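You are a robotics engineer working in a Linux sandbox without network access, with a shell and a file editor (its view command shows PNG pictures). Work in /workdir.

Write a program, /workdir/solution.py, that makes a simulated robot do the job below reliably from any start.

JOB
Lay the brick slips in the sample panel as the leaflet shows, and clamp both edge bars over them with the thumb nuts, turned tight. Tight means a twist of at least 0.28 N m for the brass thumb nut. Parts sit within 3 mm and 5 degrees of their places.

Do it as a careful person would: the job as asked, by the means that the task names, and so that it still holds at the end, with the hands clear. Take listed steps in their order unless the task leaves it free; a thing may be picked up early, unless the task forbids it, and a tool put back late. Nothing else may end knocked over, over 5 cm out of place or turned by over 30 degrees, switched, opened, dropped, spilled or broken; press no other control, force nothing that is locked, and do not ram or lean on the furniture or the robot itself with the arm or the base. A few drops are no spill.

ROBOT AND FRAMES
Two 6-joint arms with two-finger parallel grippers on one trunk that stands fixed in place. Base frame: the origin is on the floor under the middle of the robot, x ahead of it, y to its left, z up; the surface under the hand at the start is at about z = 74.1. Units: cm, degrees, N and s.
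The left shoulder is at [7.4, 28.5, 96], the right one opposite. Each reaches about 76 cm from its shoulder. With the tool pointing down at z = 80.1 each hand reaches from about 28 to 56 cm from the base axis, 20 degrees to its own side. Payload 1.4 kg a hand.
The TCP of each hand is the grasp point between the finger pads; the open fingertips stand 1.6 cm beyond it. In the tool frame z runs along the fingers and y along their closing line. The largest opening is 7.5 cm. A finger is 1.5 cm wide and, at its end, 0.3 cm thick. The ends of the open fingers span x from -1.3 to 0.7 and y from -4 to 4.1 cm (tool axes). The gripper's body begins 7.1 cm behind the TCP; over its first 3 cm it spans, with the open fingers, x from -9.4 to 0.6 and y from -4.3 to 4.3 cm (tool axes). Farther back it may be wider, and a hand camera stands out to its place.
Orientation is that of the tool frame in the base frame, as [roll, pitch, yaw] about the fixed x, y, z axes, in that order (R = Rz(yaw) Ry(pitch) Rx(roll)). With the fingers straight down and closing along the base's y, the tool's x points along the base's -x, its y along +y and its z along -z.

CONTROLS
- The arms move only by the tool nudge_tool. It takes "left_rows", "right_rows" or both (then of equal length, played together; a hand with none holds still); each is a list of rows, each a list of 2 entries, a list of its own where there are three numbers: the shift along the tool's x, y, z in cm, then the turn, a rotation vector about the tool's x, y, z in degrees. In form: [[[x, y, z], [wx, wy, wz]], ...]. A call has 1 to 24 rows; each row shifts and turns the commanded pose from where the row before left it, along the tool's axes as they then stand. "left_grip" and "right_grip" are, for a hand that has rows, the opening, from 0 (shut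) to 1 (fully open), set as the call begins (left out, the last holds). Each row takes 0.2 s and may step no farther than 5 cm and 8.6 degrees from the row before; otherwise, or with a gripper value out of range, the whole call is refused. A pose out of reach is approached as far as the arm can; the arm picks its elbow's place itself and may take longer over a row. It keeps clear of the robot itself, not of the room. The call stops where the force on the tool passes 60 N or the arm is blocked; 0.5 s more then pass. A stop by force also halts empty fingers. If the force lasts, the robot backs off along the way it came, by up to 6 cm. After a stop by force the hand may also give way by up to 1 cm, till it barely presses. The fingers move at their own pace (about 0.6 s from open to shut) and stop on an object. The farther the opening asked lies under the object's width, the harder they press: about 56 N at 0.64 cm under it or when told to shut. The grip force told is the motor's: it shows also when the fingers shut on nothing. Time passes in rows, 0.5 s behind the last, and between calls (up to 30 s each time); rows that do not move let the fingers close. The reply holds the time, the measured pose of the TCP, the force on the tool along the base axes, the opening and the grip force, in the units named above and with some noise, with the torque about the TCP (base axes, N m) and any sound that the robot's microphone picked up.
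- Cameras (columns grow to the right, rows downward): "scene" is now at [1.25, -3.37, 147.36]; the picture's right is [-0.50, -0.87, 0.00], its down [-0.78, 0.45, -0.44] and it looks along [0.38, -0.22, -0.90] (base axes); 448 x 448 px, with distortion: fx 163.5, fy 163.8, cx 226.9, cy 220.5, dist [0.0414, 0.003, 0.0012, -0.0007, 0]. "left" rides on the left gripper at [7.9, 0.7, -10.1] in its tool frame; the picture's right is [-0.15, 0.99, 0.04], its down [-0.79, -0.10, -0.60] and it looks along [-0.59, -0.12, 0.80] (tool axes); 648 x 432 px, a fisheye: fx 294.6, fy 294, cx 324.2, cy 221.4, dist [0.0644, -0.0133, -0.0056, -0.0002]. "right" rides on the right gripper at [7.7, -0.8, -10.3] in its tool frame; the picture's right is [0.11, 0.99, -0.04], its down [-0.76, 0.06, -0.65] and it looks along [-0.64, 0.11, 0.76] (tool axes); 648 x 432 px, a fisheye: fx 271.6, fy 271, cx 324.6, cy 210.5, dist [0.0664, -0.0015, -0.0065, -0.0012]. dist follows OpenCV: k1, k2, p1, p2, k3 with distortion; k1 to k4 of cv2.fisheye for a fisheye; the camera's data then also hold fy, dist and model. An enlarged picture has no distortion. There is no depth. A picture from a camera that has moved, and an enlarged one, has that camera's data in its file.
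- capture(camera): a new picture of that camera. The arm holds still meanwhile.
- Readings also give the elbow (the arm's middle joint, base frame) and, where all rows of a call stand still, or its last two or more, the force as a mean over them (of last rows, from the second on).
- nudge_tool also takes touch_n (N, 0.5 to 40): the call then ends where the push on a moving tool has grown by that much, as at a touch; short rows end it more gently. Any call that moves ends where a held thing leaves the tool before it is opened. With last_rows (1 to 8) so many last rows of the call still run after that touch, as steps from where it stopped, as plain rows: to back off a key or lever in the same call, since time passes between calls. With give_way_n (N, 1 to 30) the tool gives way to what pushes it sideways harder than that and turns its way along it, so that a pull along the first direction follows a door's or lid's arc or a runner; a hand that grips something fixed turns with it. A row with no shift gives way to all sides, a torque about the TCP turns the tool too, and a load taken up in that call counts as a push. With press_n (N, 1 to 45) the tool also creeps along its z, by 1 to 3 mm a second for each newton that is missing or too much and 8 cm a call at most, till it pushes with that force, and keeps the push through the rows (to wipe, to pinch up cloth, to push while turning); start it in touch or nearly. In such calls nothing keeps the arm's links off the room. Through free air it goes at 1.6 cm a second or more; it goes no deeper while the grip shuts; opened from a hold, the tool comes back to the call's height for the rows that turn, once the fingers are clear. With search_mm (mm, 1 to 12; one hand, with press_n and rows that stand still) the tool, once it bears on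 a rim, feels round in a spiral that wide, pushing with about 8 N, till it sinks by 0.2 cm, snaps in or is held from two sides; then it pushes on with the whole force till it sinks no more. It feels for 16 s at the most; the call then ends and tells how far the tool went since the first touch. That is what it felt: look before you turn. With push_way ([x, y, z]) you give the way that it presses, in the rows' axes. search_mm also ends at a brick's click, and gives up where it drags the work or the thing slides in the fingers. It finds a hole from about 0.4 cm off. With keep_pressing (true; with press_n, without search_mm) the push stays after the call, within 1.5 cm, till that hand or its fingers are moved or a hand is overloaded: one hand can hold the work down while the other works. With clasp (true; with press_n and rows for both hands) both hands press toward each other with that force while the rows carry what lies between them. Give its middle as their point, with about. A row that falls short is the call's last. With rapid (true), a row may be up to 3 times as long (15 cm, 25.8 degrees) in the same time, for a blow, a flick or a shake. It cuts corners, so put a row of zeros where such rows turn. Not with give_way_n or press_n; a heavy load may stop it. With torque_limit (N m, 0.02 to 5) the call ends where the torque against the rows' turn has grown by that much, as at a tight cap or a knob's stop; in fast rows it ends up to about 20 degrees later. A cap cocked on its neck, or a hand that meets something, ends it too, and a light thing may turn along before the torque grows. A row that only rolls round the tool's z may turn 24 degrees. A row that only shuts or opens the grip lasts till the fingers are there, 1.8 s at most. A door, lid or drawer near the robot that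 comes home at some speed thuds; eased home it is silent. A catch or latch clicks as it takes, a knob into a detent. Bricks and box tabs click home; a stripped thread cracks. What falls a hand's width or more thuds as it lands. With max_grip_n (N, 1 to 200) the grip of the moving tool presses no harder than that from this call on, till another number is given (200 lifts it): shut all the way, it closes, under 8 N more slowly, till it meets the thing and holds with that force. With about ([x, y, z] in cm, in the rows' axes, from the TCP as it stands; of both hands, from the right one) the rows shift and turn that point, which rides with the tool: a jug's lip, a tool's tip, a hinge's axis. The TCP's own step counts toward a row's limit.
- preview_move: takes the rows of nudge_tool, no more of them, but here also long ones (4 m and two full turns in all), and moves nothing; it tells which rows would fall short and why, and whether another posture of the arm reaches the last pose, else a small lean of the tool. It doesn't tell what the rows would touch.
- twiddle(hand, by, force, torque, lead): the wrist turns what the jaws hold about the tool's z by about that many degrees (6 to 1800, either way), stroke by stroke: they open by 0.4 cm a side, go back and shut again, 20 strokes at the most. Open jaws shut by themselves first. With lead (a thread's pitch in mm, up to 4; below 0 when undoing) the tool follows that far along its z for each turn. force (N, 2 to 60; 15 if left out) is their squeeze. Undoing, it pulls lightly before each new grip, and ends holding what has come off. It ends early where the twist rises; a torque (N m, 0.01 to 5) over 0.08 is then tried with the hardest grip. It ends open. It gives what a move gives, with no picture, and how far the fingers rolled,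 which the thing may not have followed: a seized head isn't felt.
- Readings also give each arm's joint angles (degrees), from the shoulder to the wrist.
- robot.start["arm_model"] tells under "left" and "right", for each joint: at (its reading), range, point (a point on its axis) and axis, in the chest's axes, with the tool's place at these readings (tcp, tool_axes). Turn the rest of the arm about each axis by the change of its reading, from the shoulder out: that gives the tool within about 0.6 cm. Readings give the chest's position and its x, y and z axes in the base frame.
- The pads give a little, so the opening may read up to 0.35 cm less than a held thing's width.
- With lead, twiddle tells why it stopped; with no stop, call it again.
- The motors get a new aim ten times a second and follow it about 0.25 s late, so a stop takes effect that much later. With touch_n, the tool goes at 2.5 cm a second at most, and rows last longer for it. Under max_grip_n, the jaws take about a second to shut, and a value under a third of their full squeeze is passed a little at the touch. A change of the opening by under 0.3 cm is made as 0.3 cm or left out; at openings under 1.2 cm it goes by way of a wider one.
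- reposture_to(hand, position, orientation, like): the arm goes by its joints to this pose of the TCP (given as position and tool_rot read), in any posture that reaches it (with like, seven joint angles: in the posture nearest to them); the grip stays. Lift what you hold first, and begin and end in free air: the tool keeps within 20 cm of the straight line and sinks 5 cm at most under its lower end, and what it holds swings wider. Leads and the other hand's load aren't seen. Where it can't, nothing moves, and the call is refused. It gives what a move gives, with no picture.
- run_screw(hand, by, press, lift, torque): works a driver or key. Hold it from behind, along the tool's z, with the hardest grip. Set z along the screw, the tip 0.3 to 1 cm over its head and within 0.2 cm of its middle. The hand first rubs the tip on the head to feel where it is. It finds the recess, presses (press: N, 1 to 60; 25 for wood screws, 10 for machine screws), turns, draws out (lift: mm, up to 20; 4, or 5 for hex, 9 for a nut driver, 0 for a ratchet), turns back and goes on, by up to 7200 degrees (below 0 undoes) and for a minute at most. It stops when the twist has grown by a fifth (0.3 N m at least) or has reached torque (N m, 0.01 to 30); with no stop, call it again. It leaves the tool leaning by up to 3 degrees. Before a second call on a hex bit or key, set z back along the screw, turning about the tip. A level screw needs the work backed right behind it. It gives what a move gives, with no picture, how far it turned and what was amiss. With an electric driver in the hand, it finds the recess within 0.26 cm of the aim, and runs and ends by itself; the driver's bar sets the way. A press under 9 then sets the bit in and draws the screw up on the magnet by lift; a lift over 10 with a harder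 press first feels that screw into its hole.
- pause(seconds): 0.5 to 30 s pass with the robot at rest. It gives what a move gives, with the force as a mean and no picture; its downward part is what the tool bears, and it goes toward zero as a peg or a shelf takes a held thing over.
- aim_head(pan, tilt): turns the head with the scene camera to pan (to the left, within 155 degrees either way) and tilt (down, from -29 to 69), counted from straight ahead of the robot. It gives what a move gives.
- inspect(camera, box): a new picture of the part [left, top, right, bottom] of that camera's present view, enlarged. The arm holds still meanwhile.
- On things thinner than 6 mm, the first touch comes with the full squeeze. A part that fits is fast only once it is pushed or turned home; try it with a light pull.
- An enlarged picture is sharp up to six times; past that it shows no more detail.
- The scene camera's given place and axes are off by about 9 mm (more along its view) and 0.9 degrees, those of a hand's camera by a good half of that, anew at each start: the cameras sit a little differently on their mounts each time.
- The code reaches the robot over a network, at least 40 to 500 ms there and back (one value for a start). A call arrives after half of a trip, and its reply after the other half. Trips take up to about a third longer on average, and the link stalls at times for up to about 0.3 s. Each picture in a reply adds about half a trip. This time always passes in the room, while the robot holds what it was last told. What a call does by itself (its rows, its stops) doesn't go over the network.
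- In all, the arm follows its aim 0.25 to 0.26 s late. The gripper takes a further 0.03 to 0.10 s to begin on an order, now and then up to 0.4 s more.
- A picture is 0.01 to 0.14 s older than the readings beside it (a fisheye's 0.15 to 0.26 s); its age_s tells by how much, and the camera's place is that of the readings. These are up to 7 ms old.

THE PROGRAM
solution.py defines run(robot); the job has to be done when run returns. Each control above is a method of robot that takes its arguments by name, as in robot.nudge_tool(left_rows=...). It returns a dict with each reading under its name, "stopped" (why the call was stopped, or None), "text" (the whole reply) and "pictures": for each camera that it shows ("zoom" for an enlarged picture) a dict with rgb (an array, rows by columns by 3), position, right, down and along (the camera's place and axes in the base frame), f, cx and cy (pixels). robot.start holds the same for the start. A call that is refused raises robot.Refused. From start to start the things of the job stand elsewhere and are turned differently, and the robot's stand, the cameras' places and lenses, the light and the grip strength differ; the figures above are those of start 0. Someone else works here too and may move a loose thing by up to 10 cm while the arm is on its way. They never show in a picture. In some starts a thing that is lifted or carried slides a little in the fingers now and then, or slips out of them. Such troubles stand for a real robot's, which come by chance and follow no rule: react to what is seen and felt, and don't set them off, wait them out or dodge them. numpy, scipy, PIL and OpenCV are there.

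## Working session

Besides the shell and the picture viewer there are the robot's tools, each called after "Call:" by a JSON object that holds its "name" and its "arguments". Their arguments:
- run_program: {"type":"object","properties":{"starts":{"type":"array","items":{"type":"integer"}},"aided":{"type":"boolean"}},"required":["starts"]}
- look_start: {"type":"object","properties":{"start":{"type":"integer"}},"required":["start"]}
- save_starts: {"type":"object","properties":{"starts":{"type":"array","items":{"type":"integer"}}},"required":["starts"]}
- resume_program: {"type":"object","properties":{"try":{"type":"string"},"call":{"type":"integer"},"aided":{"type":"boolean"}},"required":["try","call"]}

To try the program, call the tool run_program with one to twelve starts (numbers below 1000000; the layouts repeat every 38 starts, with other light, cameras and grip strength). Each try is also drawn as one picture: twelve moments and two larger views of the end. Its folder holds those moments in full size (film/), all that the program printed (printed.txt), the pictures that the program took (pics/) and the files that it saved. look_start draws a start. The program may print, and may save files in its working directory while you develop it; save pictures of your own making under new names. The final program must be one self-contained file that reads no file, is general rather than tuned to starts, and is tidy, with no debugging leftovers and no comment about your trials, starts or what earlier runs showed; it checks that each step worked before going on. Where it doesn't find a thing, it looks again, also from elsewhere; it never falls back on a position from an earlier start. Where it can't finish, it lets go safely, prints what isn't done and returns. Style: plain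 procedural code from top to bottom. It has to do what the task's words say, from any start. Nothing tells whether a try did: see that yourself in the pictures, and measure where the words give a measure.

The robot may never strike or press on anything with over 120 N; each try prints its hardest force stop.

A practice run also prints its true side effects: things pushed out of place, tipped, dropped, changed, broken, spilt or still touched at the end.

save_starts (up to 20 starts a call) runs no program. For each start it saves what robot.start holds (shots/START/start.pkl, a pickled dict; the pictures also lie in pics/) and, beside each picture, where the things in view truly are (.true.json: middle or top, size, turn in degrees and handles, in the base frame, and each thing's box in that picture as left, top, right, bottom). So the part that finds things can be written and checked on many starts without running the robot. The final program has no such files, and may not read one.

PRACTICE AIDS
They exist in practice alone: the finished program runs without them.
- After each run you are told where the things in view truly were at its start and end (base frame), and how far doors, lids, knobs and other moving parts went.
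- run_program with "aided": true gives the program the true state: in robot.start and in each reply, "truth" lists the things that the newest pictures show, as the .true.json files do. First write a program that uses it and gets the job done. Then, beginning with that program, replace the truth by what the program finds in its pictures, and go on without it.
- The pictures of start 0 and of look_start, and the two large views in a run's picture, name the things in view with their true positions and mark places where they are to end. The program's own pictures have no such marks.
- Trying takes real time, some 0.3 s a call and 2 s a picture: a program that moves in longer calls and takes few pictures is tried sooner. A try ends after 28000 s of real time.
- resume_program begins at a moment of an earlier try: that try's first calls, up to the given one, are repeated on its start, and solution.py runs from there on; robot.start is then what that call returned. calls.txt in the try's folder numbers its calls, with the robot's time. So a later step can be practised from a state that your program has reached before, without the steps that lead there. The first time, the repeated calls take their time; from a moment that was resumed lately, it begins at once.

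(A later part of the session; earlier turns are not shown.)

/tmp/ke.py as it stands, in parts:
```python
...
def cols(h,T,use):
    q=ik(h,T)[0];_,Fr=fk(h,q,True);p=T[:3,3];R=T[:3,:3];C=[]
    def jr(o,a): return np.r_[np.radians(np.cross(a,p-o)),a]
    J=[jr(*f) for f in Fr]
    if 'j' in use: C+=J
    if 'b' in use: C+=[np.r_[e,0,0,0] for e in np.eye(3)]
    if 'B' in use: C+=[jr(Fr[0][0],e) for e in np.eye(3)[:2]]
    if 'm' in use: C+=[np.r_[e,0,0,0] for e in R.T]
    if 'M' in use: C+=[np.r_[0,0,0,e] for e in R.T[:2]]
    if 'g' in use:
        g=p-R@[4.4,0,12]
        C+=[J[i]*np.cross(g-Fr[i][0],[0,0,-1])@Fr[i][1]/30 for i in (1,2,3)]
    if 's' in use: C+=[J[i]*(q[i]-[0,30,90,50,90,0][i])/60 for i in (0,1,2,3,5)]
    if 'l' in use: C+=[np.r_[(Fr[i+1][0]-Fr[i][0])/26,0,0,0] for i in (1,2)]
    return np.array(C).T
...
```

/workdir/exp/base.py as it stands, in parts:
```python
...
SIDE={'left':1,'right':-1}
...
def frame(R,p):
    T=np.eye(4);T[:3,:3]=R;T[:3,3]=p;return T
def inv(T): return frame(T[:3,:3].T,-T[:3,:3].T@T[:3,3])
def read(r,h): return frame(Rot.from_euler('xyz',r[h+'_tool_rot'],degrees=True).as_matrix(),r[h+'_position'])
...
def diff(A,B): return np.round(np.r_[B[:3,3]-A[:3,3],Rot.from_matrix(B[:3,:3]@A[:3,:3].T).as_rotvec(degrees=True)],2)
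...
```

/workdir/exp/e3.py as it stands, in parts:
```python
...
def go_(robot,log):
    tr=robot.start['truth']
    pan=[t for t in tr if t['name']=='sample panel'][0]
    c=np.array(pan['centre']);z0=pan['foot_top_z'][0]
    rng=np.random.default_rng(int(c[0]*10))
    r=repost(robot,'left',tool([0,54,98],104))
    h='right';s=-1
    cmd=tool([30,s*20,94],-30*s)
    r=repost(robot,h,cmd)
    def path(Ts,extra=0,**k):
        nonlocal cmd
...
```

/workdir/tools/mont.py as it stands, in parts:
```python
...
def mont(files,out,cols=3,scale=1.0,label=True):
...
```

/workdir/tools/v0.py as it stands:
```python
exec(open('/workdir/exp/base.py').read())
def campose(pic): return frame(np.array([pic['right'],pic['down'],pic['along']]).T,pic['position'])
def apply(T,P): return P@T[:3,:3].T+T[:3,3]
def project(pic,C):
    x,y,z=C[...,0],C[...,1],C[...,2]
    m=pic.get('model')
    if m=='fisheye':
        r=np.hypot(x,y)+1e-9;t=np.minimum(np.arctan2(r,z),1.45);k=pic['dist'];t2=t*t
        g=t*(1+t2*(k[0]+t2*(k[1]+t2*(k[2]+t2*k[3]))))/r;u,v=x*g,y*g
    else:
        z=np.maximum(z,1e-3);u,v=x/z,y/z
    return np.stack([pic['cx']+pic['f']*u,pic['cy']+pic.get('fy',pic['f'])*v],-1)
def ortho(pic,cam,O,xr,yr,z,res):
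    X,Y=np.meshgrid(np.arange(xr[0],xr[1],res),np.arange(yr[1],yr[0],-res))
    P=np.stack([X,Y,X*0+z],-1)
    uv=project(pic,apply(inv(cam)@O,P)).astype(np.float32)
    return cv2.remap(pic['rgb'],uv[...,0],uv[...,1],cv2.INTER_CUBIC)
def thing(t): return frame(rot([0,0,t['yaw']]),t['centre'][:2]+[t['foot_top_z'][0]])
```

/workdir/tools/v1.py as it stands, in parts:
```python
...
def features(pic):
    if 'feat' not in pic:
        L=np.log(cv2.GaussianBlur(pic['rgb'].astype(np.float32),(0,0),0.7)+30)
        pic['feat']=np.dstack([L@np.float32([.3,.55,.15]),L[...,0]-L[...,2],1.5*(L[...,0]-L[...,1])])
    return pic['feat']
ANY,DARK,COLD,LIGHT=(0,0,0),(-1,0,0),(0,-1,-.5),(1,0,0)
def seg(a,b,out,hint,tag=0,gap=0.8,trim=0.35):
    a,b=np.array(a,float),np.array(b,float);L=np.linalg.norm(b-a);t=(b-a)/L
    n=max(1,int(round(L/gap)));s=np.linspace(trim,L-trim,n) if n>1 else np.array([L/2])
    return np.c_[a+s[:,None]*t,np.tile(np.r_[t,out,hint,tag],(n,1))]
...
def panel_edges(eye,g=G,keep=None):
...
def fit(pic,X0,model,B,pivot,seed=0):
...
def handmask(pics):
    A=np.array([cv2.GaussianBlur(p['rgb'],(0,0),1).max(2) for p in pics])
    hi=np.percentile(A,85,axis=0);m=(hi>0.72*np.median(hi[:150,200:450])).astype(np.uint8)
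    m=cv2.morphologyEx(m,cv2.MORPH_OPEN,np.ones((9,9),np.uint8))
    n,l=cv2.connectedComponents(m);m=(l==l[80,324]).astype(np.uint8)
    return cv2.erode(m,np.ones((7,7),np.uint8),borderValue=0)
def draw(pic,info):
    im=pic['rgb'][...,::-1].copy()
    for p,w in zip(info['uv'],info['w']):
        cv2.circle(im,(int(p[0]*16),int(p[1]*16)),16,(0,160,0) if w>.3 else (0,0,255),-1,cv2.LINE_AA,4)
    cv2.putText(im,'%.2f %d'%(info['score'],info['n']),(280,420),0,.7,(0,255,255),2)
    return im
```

```bash
cd /workdir; sed -i 's|J\[i\]\*np.cross(g-Fr\[i\]\[0\],\[0,0,-1\])@Fr\[i\]\[1\]/30|J[i]*(np.cross(g-Fr[i][0],[0,0,-1])@Fr[i][1])/30|; s|for use in (.bm.,.jm.,.jbm.,.jbmM.,.jbmg.,|for use in (|' /tmp/ke.py; python3 /tmp/ke.py
```

```text
jbmMg
   [0.09 0.1  0.08 0.13 0.1  0.21] [-0.4 -1.9  0.7  2.   0.7  2.7  0.5 -0.1 -0.6 -0.4 -0.6  0.6 -0.6 -0.2  0.9 -0.1  1.6]
   [0.04 0.1  0.09 0.23 0.12 0.21] [ 0.  -1.3  1.4  2.  -0.3 -1.   1.3 -0.1  0.  -0.1 -0.1  0.3  0.5 -0.4  0.6 -0.5  2.9]
   [0.07 0.1  0.08 0.15 0.17 0.21] [ 0.2 -1.1  0.2  1.9 -0.7 -1.6  1.2  0.4 -0.3 -0.1 -0.1  1.4 -0.1  0.3  0.6  0.5  1.6]
   [0.06 0.12 0.07 0.18 0.12 0.21] [ 0.1 -1.  -0.   2.1  2.5 -3.7  0.7  0.7 -0.3 -1.1  0.3  0.8 -0.6 -0.3  0.4  0.5  1.1]
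   [0.08 0.08 0.05 0.12 0.15 0.17] [ 0.6 -1.   0.   1.3  1.1 -0.   0.8  0.3 -0.3 -0.4 -0.4  0.5 -0.5  0.   0.5  0.2  1.7]
   [0.05 0.1  0.06 0.17 0.1  0.22] [-0.9 -1.3  0.6  1.4 -1.2 -3.3  0.7  0.4 -0.2  0.4 -0.2 -1.1 -0.3  0.1  0.5  0.   2.6]
jbBmMg
   [0.09 0.09 0.06 0.07 0.09 0.15] 
   [0.04 0.09 0.04 0.08 0.1  0.15] 
   [0.07 0.09 0.04 0.05 0.14 0.16] 
   [0.06 0.1  0.06 0.07 0.09 0.15] 
   [0.08 0.06 0.05 0.06 0.13 0.12] 
   [0.05 0.08 0.03 0.05 0.11 0.16] 
jbmMgs
   [0.08 0.09 0.08 0.12 0.1  0.2 ] 
   [0.05 0.1  0.08 0.22 0.12 0.19] 
   [0.06 0.09 0.08 0.15 0.15 0.21] 
   [0.05 0.09 0.05 0.18 0.11 0.18] 
   [0.07 0.06 0.05 0.11 0.14 0.17] 
   [0.05 0.09 0.06 0.17 0.1  0.19] 
jbBmMgsl
   [0.09 0.09 0.06 0.07 0.09 0.14] [ 0.  -0.   0.5  1.7 -0.   3.1  0.5  0.1 -0.3 -0.1 -1.1 -0.4 -0.5  0.7 -0.6 -0.2  0.1  0.5 -0.3 -0.4  0.1 -0.4 -0.6  0.  -0.1  0.2]
   [0.05 0.09 0.04 0.08 0.1  0.13] [ 0.1 -0.   0.9  2.  -0.9 -0.9  1.2 -0.2 -0.1 -0.3 -1.1 -0.1 -0.1  0.1  0.4 -0.3  0.5 -0.1  0.7 -0.2 -0.3 -0.2 -0.4  0.   0.   0.1]
   [0.06 0.08 0.04 0.06 0.12 0.14] [ 0.6  0.   0.   2.3 -1.4 -1.2  1.3  0.5 -0.4  0.2 -1.  -0.1 -0.1  1.5 -0.2  0.3  0.2  0.4  0.6 -0.5  0.3  0.2 -0.2  0.  -0.  -0.1]
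   [0.05 0.09 0.05 0.08 0.09 0.12] [ 0.3  1.1 -0.3  1.9  2.  -3.5  0.6  0.7 -0.2 -0.1 -1.  -1.1  0.3  0.8 -0.6 -0.3 -0.3  0.7  1.2 -0.5  0.1 -0.2 -0.   0.  -0.   0. ]
   [0.06 0.04 0.05 0.06 0.12 0.11] [ 1.  -0.7  0.1  1.8  0.4  0.2  1.1  0.2 -0.4  0.2 -0.8 -0.5 -0.4  0.5 -0.5  0.   0.5 -0.   0.  -0.3  0.4  0.2 -0.5  0.  -0.2 -0.2]
   [0.06 0.07 0.03 0.05 0.11 0.13] [-0.5 -0.6  0.7  1.6 -1.7 -2.8  0.6  0.2 -0.4 -0.2 -0.9  0.4 -0.3 -1.1 -0.2  0.1  0.5 -0.3  0.5 -0.3 -0.3 -0.3 -0.5  0.1  0.1  0. ]
```

```bash
cd /workdir; cat > /tmp/ft.py <<'E'
exec(open('/workdir/tools/v1.py').read())
import sys;sys.path.insert(0,'/workdir/tools');from mont import mont
def ray(pic,uv):
    a=(np.asarray(uv,float)-[pic['cx'],pic['cy']])/[pic['f'],pic.get('fy',pic['f'])]
    if pic.get('model')!='fisheye':
        d=np.concatenate([a,np.ones_like(a[...,:1])],-1);return d/np.linalg.norm(d,axis=-1,keepdims=True)
    r=np.linalg.norm(a,axis=-1,keepdims=True)+1e-9;t=r;k=pic['dist']
    for _ in range(8): t=r/(1+t*t*(k[0]+t*t*(k[1]+t*t*(k[2]+t*t*k[3]))))
    return np.concatenate([a/r*np.sin(t),np.cos(t)],-1)
def tips(g,pic,M,op):
    out=[]
    G=cv2.resize(g.astype(np.float32),None,fx=8,fy=8,interpolation=cv2.INTER_CUBIC)
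    for s in (-1,1):
        u,v=project(pic,apply(inv(M),np.array([0,s*(op/2+.15),1.6])))*8
        u0,v0=int(u-(240 if op>5 else 200)),int(v-320);c=G[v0:v0+640,u0:u0+(480 if op>5 else 400)]
        m=c<(np.percentile(c,80)+np.percentile(c,2))/2
        ys,xs=np.nonzero(m);y=ys.min();out.append([(xs[ys<y+8].mean()+u0-3.5)/8,(y+v0-3.5)/8])
    return np.array(out)
if __name__=='__main__':
  log=pickle.load(open('/workdir/runs/008_start21/log.pkl','rb'))
  for r in log[4:8]:
    pic=r['pictures']['right'];M=inv(read(r,'right'))@campose(pic)
    d=ray(pic,tips(pic['rgb'][...,0],pic,M,r['right_opening']))@M[:3,:3].T;d/=d[:,2:]
    print(r['right_opening'],d[1]-d[0],d.mean(0),M[:3,3])
  ims=[];S=[]
  for st in (1,21,3):
   log=pickle.load(open(f'/workdir/runs/007_start{st}/log.pkl','rb'))
   for h in SIDE:
    L=[r for r in log if r.get('hand')==h];pic=L[0]['pictures'][h]
    med=np.median([r['pictures'][h]['rgb'] for r in L],0).astype(np.uint8)
    M=inv(read(L[0],h))@campose(pic)
    d=ray(pic,tips(med[...,0],pic,M,7.5))@M[:3,:3].T;d/=d[:,2:]
    z=7.8/(d[1,1]-d[0,1]);c=np.array([0,0,1.6])-z*d.mean(0)
    print(st,h,M[:3,3],c-M[:3,3],z*(d[1]-d[0]))
    M[:3,3]=c;pic['rgb']=med;S.append((pic,M))
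    if st!=3:
      row=[]
      for s in (-1,1):
        O=frame(np.array([[1,0,0],[0,0,-1],[0,1,0.]]).T,[0,s*3.75,0])
        row.append(ortho(pic,M,O,(-10,2),(-3,9),0,1/25))
      O=frame(np.array([[0,1,0],[0,0,-1],[-1,0,0.]]).T,[.5,0,0])
      row.append(ortho(pic,M,O,(-10,10),(-3,9),0,1/25))
      im=np.hstack(row)[...,::-1].copy();im[::25,::5]=(0,0,255);im[::5,::25]=(0,0,255);ims.append(im)
  mont(ims,'/tmp/a.png',1);pickle.dump(S,open('/tmp/fing.pkl','wb'))
E
python3 /tmp/ft.py
```

```text
7.5 [0.111 0.531 0.   ] [-0.53  -0.046  1.   ] [  8.114  -0.636 -10.421]
5.61 [0.106 0.446 0.   ] [-0.531 -0.005  1.   ] [  8.162  -0.599 -10.419]
3.8 [0.105 0.363 0.   ] [-0.53   0.039  1.   ] [  8.161  -0.602 -10.413]
2.31 [0.013 0.338 0.   ] [-0.483  0.049  1.   ] [  8.147  -0.617 -10.429]
1 left [  8.409   1.215 -10.592] [-1.027 -0.547  0.901] [-0.013  7.8    0.   ]
1 right [  8.58   -0.268 -10.238] [-0.715 -0.188  0.354] [-0.077  7.8    0.   ]
21 left [  8.187   0.767 -10.745] [-0.697 -0.13   1.615] [0.068 7.8   0.   ]
21 right [  8.137  -0.614 -10.403] [-1.707  0.164  0.974] [0.013 7.8   0.   ]
3 left [  7.813   1.008 -10.68 ] [-0.905 -0.379  0.631] [0.163 7.8   0.   ]
3 right [  7.958  -1.073 -10.19 ] [-0.14  -0.21  -0.956] [0.03 7.8  0.  ]
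```

View /tmp/a.png

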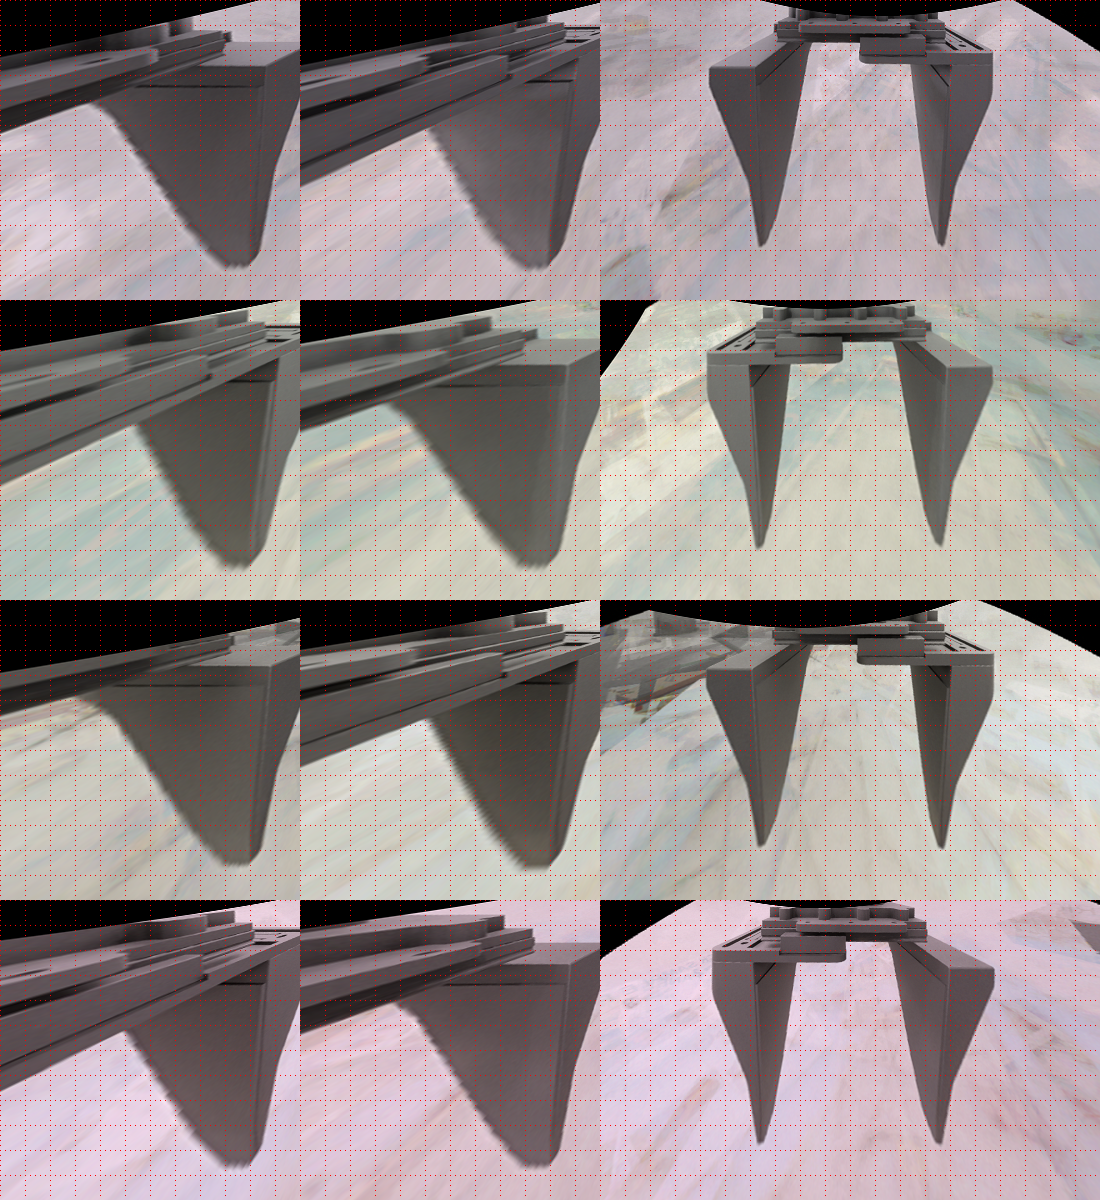

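```bash
cd /workdir; sed -n '/^def ray/,/^def tips/p' /tmp/ft.py | head -n -1 >> tools/v1.py; cat > /tmp/f2.py <<'E'
exec(open('/workdir/tools/v1.py').read())
S=pickle.load(open('/tmp/fing.pkl','rb'))
def edge(pic,M,P,d):
    t=np.linspace(-1,1,201);uv=project(pic,apply(inv(M),np.array(P)+t[:,None]*d)).astype(np.float32)
    f=cv2.remap(features(pic)[...,0].copy(),uv[None,:,0],uv[None,:,1],cv2.INTER_CUBIC)[0]
    g=cv2.GaussianBlur(np.gradient(f)[None],(0,0),4)[0];return t[g.argmax()]*np.linalg.norm(d)
for p,M in S: M[:3,3]+=[.58,0,-.17]
for z,x,y in ((1.2,.85,4.2),(.5,1.05,4.3),(-.5,1.15,4.5),(-1.5,1.25,4.9),(-2.5,1.35,5.2),(-3.5,1.45,5.4),(-4.5,1.5,5.4)):
    v=np.array([[y+edge(p,M,[x,s*y,z],np.array([0,s*.6,0])) for s in(-1,1)] for p,M in S]);print('outer',z,x,v.mean(0),v.std(0))
for z,x in ((1.,-1.1),(0,-1.9),(-1,-2.7),(-2,-3.5),(-3,-4.2),(-3.7,-4.8)):
    v=np.array([[x-edge(p,M,[x,s*3.75,z],np.array([-1.5,0,0])) for s in(-1,1)] for p,M in S]);print('inner',z,v.mean(0),v.std(0))
for y in (3.8,3.88,3.95,4.02):
    v=np.array([[1.6+edge(p,M,[.45,s*y,1.6],np.array([0,0,.8])) for s in(-1,1)] for p,M in S]);print('tip',y,v.mean(0),v.std(0))
# heights
import sys;sys.path.insert(0,'/workdir/tools');from mont import mont
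log=pickle.load(open('/workdir/runs/008_start21/log.pkl','rb'))
l7=pickle.load(open('/workdir/runs/007_start21/log.pkl','rb'));free=handmask([r['pictures']['right'] for r in l7 if r.get('hand')=='right'])
O=thing([t for t in log[0]['truth'] if t['name']=='sample panel'][0]);ims=[]
def grid(im,n):
    im=im[...,::-1].copy();im[::n,::4]=(0,0,255);im[::4,::n]=(0,0,255);return im
for r,zi,F_,xr in ((log[1],0,frame(np.array([[0,1,0],[0,0,1],[1,0,0.]]).T,[21.3,0,0]),(-2,2)),(log[2],0,frame(np.array([[0,1,0],[0,0,1],[1,0,0.]]).T,[21.3,0,0]),(-2,2)),(log[1],0,frame(np.array([[1,0,0],[0,0,1],[0,-1,0.]]).T,[0,0,0]),(19,23)),(log[3],0,frame(np.array([[1,0,0],[0,0,1],[0,-1,0.]]).T,[0,-10.4,0]),(19,23)),(log[3],0,frame(np.array([[1,0,0],[0,0,1],[0,-1,0.]]).T,[0,-7,0]),(19,23))):
    pic=r['pictures']['right'];pic['free']=free;cam=campose(pic)
    X,info=max((fit(pic,inv(cam)@O,lambda e:panel_edges(e)[0],np.diag([.8,.8,.8,.045,.045,.045]),np.array([0,0,13.]),sd) for sd in range(3)),key=lambda a:a[1]['w'].sum());print(info['score'],inv(X)[:3,3])
    ims.append(grid(ortho(r['zooms'][zi],inv(X),F_,xr,(-.5,5.5),0,1/80),40))
mont(ims[1:],'/tmp/a.png',4)
E
python3 /tmp/f2.py
```

```text
outer 1.2 0.85 [4.205 4.023] [0.359 0.208]
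outer 0.5 1.05 [3.758 3.748] [0.055 0.048]
outer -0.5 1.15 [4.215 3.928] [0.448 0.045]
outer -1.5 1.25 [4.883 5.184] [0.359 0.283]
outer -2.5 1.35 [5.336 5.293] [0.232 0.374]
outer -3.5 1.45 [5.317 5.441] [0.488 0.229]
outer -4.5 1.5 [5.09  4.965] [0.26  0.193]
inner 1.0 [-0.95  -0.908] [0.133 0.082]
inner 0 [-1.852 -1.817] [0.175 0.091]
inner -1 [-2.458 -2.4  ] [0.163 0.144]
inner -2 [-3.073 -3.01 ] [0.222 0.248]
inner -3 [-3.708 -3.668] [0.318 0.321]
inner -3.7 [-4.36 -4.04] [0.35  0.337]
tip 3.8 [1.493 1.529] [0.056 0.075]
tip 3.88 [1.544 1.591] [0.053 0.057]
tip 3.95 [1.584 1.631] [0.05  0.057]
tip 4.02 [1.597 1.643] [0.049 0.076]
0.6798557014326129 [23.234 -4.222 17.294]
0.6971715990097956 [27.185  1.139 16.73 ]
0.6798557014326129 [23.234 -4.222 17.294]
0.7282857461561286 [ 22.318 -21.824  10.271]
0.7282857461561286 [ 22.318 -21.824  10.271]
```

View /tmp/a.png

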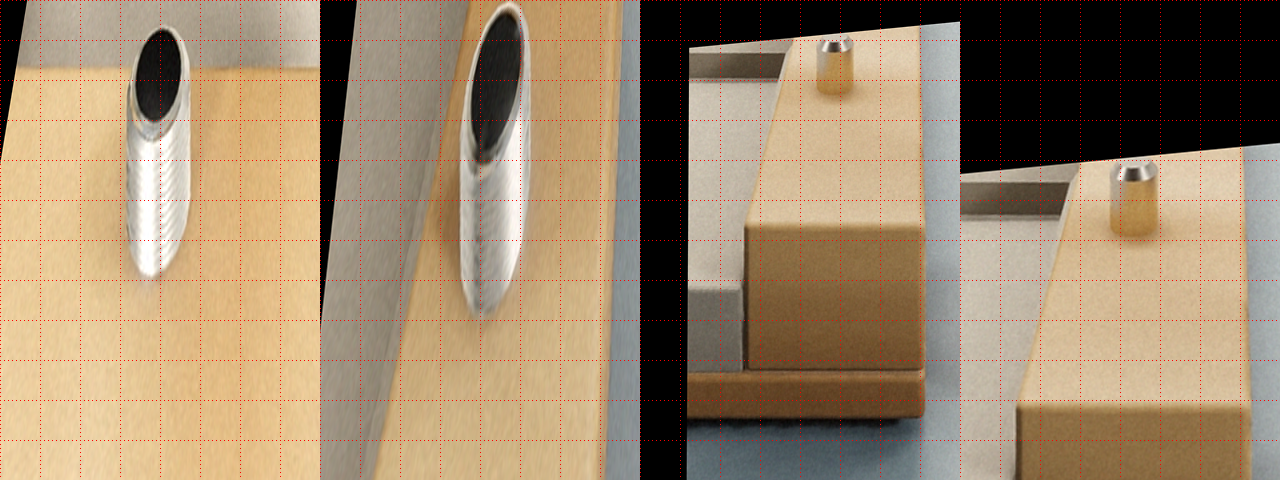

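```bash
cd /workdir; cat > /tmp/f2.py <<'E'
exec(open('/workdir/tools/v1.py').read())
import sys;sys.path.insert(0,'/workdir/tools');from mont import mont
S=pickle.load(open('/tmp/fing.pkl','rb'))
def edge(pic,M,P,d):
    t=np.linspace(-1,1,201);uv=project(pic,apply(inv(M),np.array(P)+t[:,None]*d)).astype(np.float32)
    f=cv2.remap(features(pic)[...,0].copy(),uv[None,:,0],uv[None,:,1],cv2.INTER_CUBIC)[0]
    g=cv2.GaussianBlur(np.gradient(f)[None],(0,0),4)[0];return t[g.argmax()]*np.linalg.norm(d)
for p,M in S: M[:3,3]+=[.27,0,0];p['free']=np.ones((432,648),np.uint8);p['M0']=M.copy()
for it in range(3):
  O=[];I=[]
  for z,y in ((.9,4.1),(0,4.3),(-1,4.5),(-2,4.9),(-3,5.2),(-4,5.5),(-4.6,5.6)):
    v=np.array([[y+edge(p,M,[.7,s*y,z],np.array([0,s*.5,0])) for s in(-1,1)] for p,M in S]);O.append([.7,v.mean(),z])
    if it==2: print('outer',z,v.mean(0),v.std(0))
  for z,x in ((1.2,-1.1),(0,-2.1),(-1,-2.7),(-2,-3.4),(-3,-4.)):
    v=np.array([[x-edge(p,M,[x,s*3.75,z],np.array([-1.5,0,0])) for s in(-1,1)] for p,M in S]);I.append([v.mean(),3.75,z])
    if it==2:print('inner',z,v.mean(0),v.std(0))
  v=np.array([[1.6+edge(p,M,[.27,s*3.9,1.6],np.array([0,0,.8])) for s in(-1,1)] for p,M in S]);print('tip',v.mean(0),v.std(0));zt=v.mean()
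  E=[]
  for s in(-1,1):
    m=np.array([1,s,1])
    E+=[seg(a*m,b*m,[0,s,0],LIGHT,0,.3,.15) for a,b in zip(O[:-1],O[1:-1])]+[seg(a*m,b*m,[0,-s,0],LIGHT,0,.4,.2) for a,b in zip(I,I[1:])]+[seg([.27,s*3.86,zt],[.27,s*3.94,zt],[0,0,1],LIGHT,0,.02,0)]
  E=np.vstack(E)
  for p,M in S:
    X,info=fit(p,inv(M),lambda e:E,np.diag([.5,.5,.5,.001,.001,.006]),np.zeros(3));M[:]=inv(X)
    if it==2:print(info['score'],diff(p['M0'],M))
ims=[];D=[]
for st in range(40):
  r=pickle.load(open(f'/workdir/shots/{st}/start.pkl','rb'))
  for h in SIDE:
    p=r['pictures'][h];p['free']=np.ones((432,648),np.uint8);M=inv(read(r,h))@campose(p)
    X,info=fit(p,inv(M),lambda e:E,np.diag([.6,.6,.9,.001,.001,.006]),np.zeros(3));D.append(np.r_[info['score'],diff(M,inv(X)),inv(X)[:3,3],M[:3,2],p['f']]);ims.append(draw(p,info))
D=np.array(D);print(np.sort(D[:,0])[:10],'\n',D.mean(0),'\n',D.std(0),'\n',D.min(0),'\n',D.max(0));mont([ims[i] for i in np.argsort(D[:,0])[:4]],'/tmp/a.png',2)
E
python3 /tmp/f2.py
```

```text
tip [1.553 1.601] [0.047 0.048]
tip [1.605 1.62 ] [0.029 0.037]
outer 0.9 [3.79  3.771] [0.019 0.01 ]
outer 0 [3.934 3.931] [0.021 0.023]
outer -1 [4.111 4.104] [0.013 0.025]
outer -2 [4.403 4.4  ] [0.007 0.   ]
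outer -3 [4.809 4.82 ] [0.015 0.009]
outer -4 [5.232 5.244] [0.015 0.011]
outer -4.6 [5.479 5.497] [0.021 0.014]
inner 1.2 [-1.205 -1.203] [0.087 0.08 ]
inner 0 [-2.203 -2.245] [0.077 0.119]
inner -1 [-2.82 -2.84] [0.084 0.105]
inner -2 [-3.363 -3.43 ] [0.081 0.042]
inner -3 [-4.11  -4.177] [0.062 0.093]
tip [1.629 1.623] [0.036 0.036]
0.8392880730918858 [ 0.07 -0.02 -0.05 -0.28 -0.04  0.27]
0.8662444349281334 [ 0.03  0.03  0.03  0.44 -0.06 -0.47]
0.8658872132868943 [-0.01  0.    0.01 -0.25  0.02  0.34]
0.8862159365121197 [ 0.08  0.   -0.02 -0.13 -0.02  0.14]
0.8934663198858807 [ 0.04 -0.04  0.03 -0.67 -0.09  0.82]
0.8623359680281698 [-0.01  0.03  0.06 -0.08  0.03  0.12]
[0.659 0.714 0.725 0.738 0.74  0.747 0.765 0.768 0.777 0.781] 
 [  0.836  -0.364  -0.028   0.363  -0.041  -0.006   0.049   7.797   0.032 -10.07   -0.611   0.001   0.786 273.466] 
 [ 0.047  0.434  0.302  0.535  0.177  0.021  0.219  0.548  0.895  0.557  0.039  0.08   0.03  11.328] 
 [  0.659  -1.37   -0.67   -0.89   -0.57   -0.08   -0.4     6.476  -1.852 -11.291  -0.676  -0.123   0.735 249.2  ] 
 [  0.918   0.82    0.94    1.61    0.32    0.03    0.72    9.156   1.692  -9.001  -0.535   0.126   0.839 294.6  ]
```

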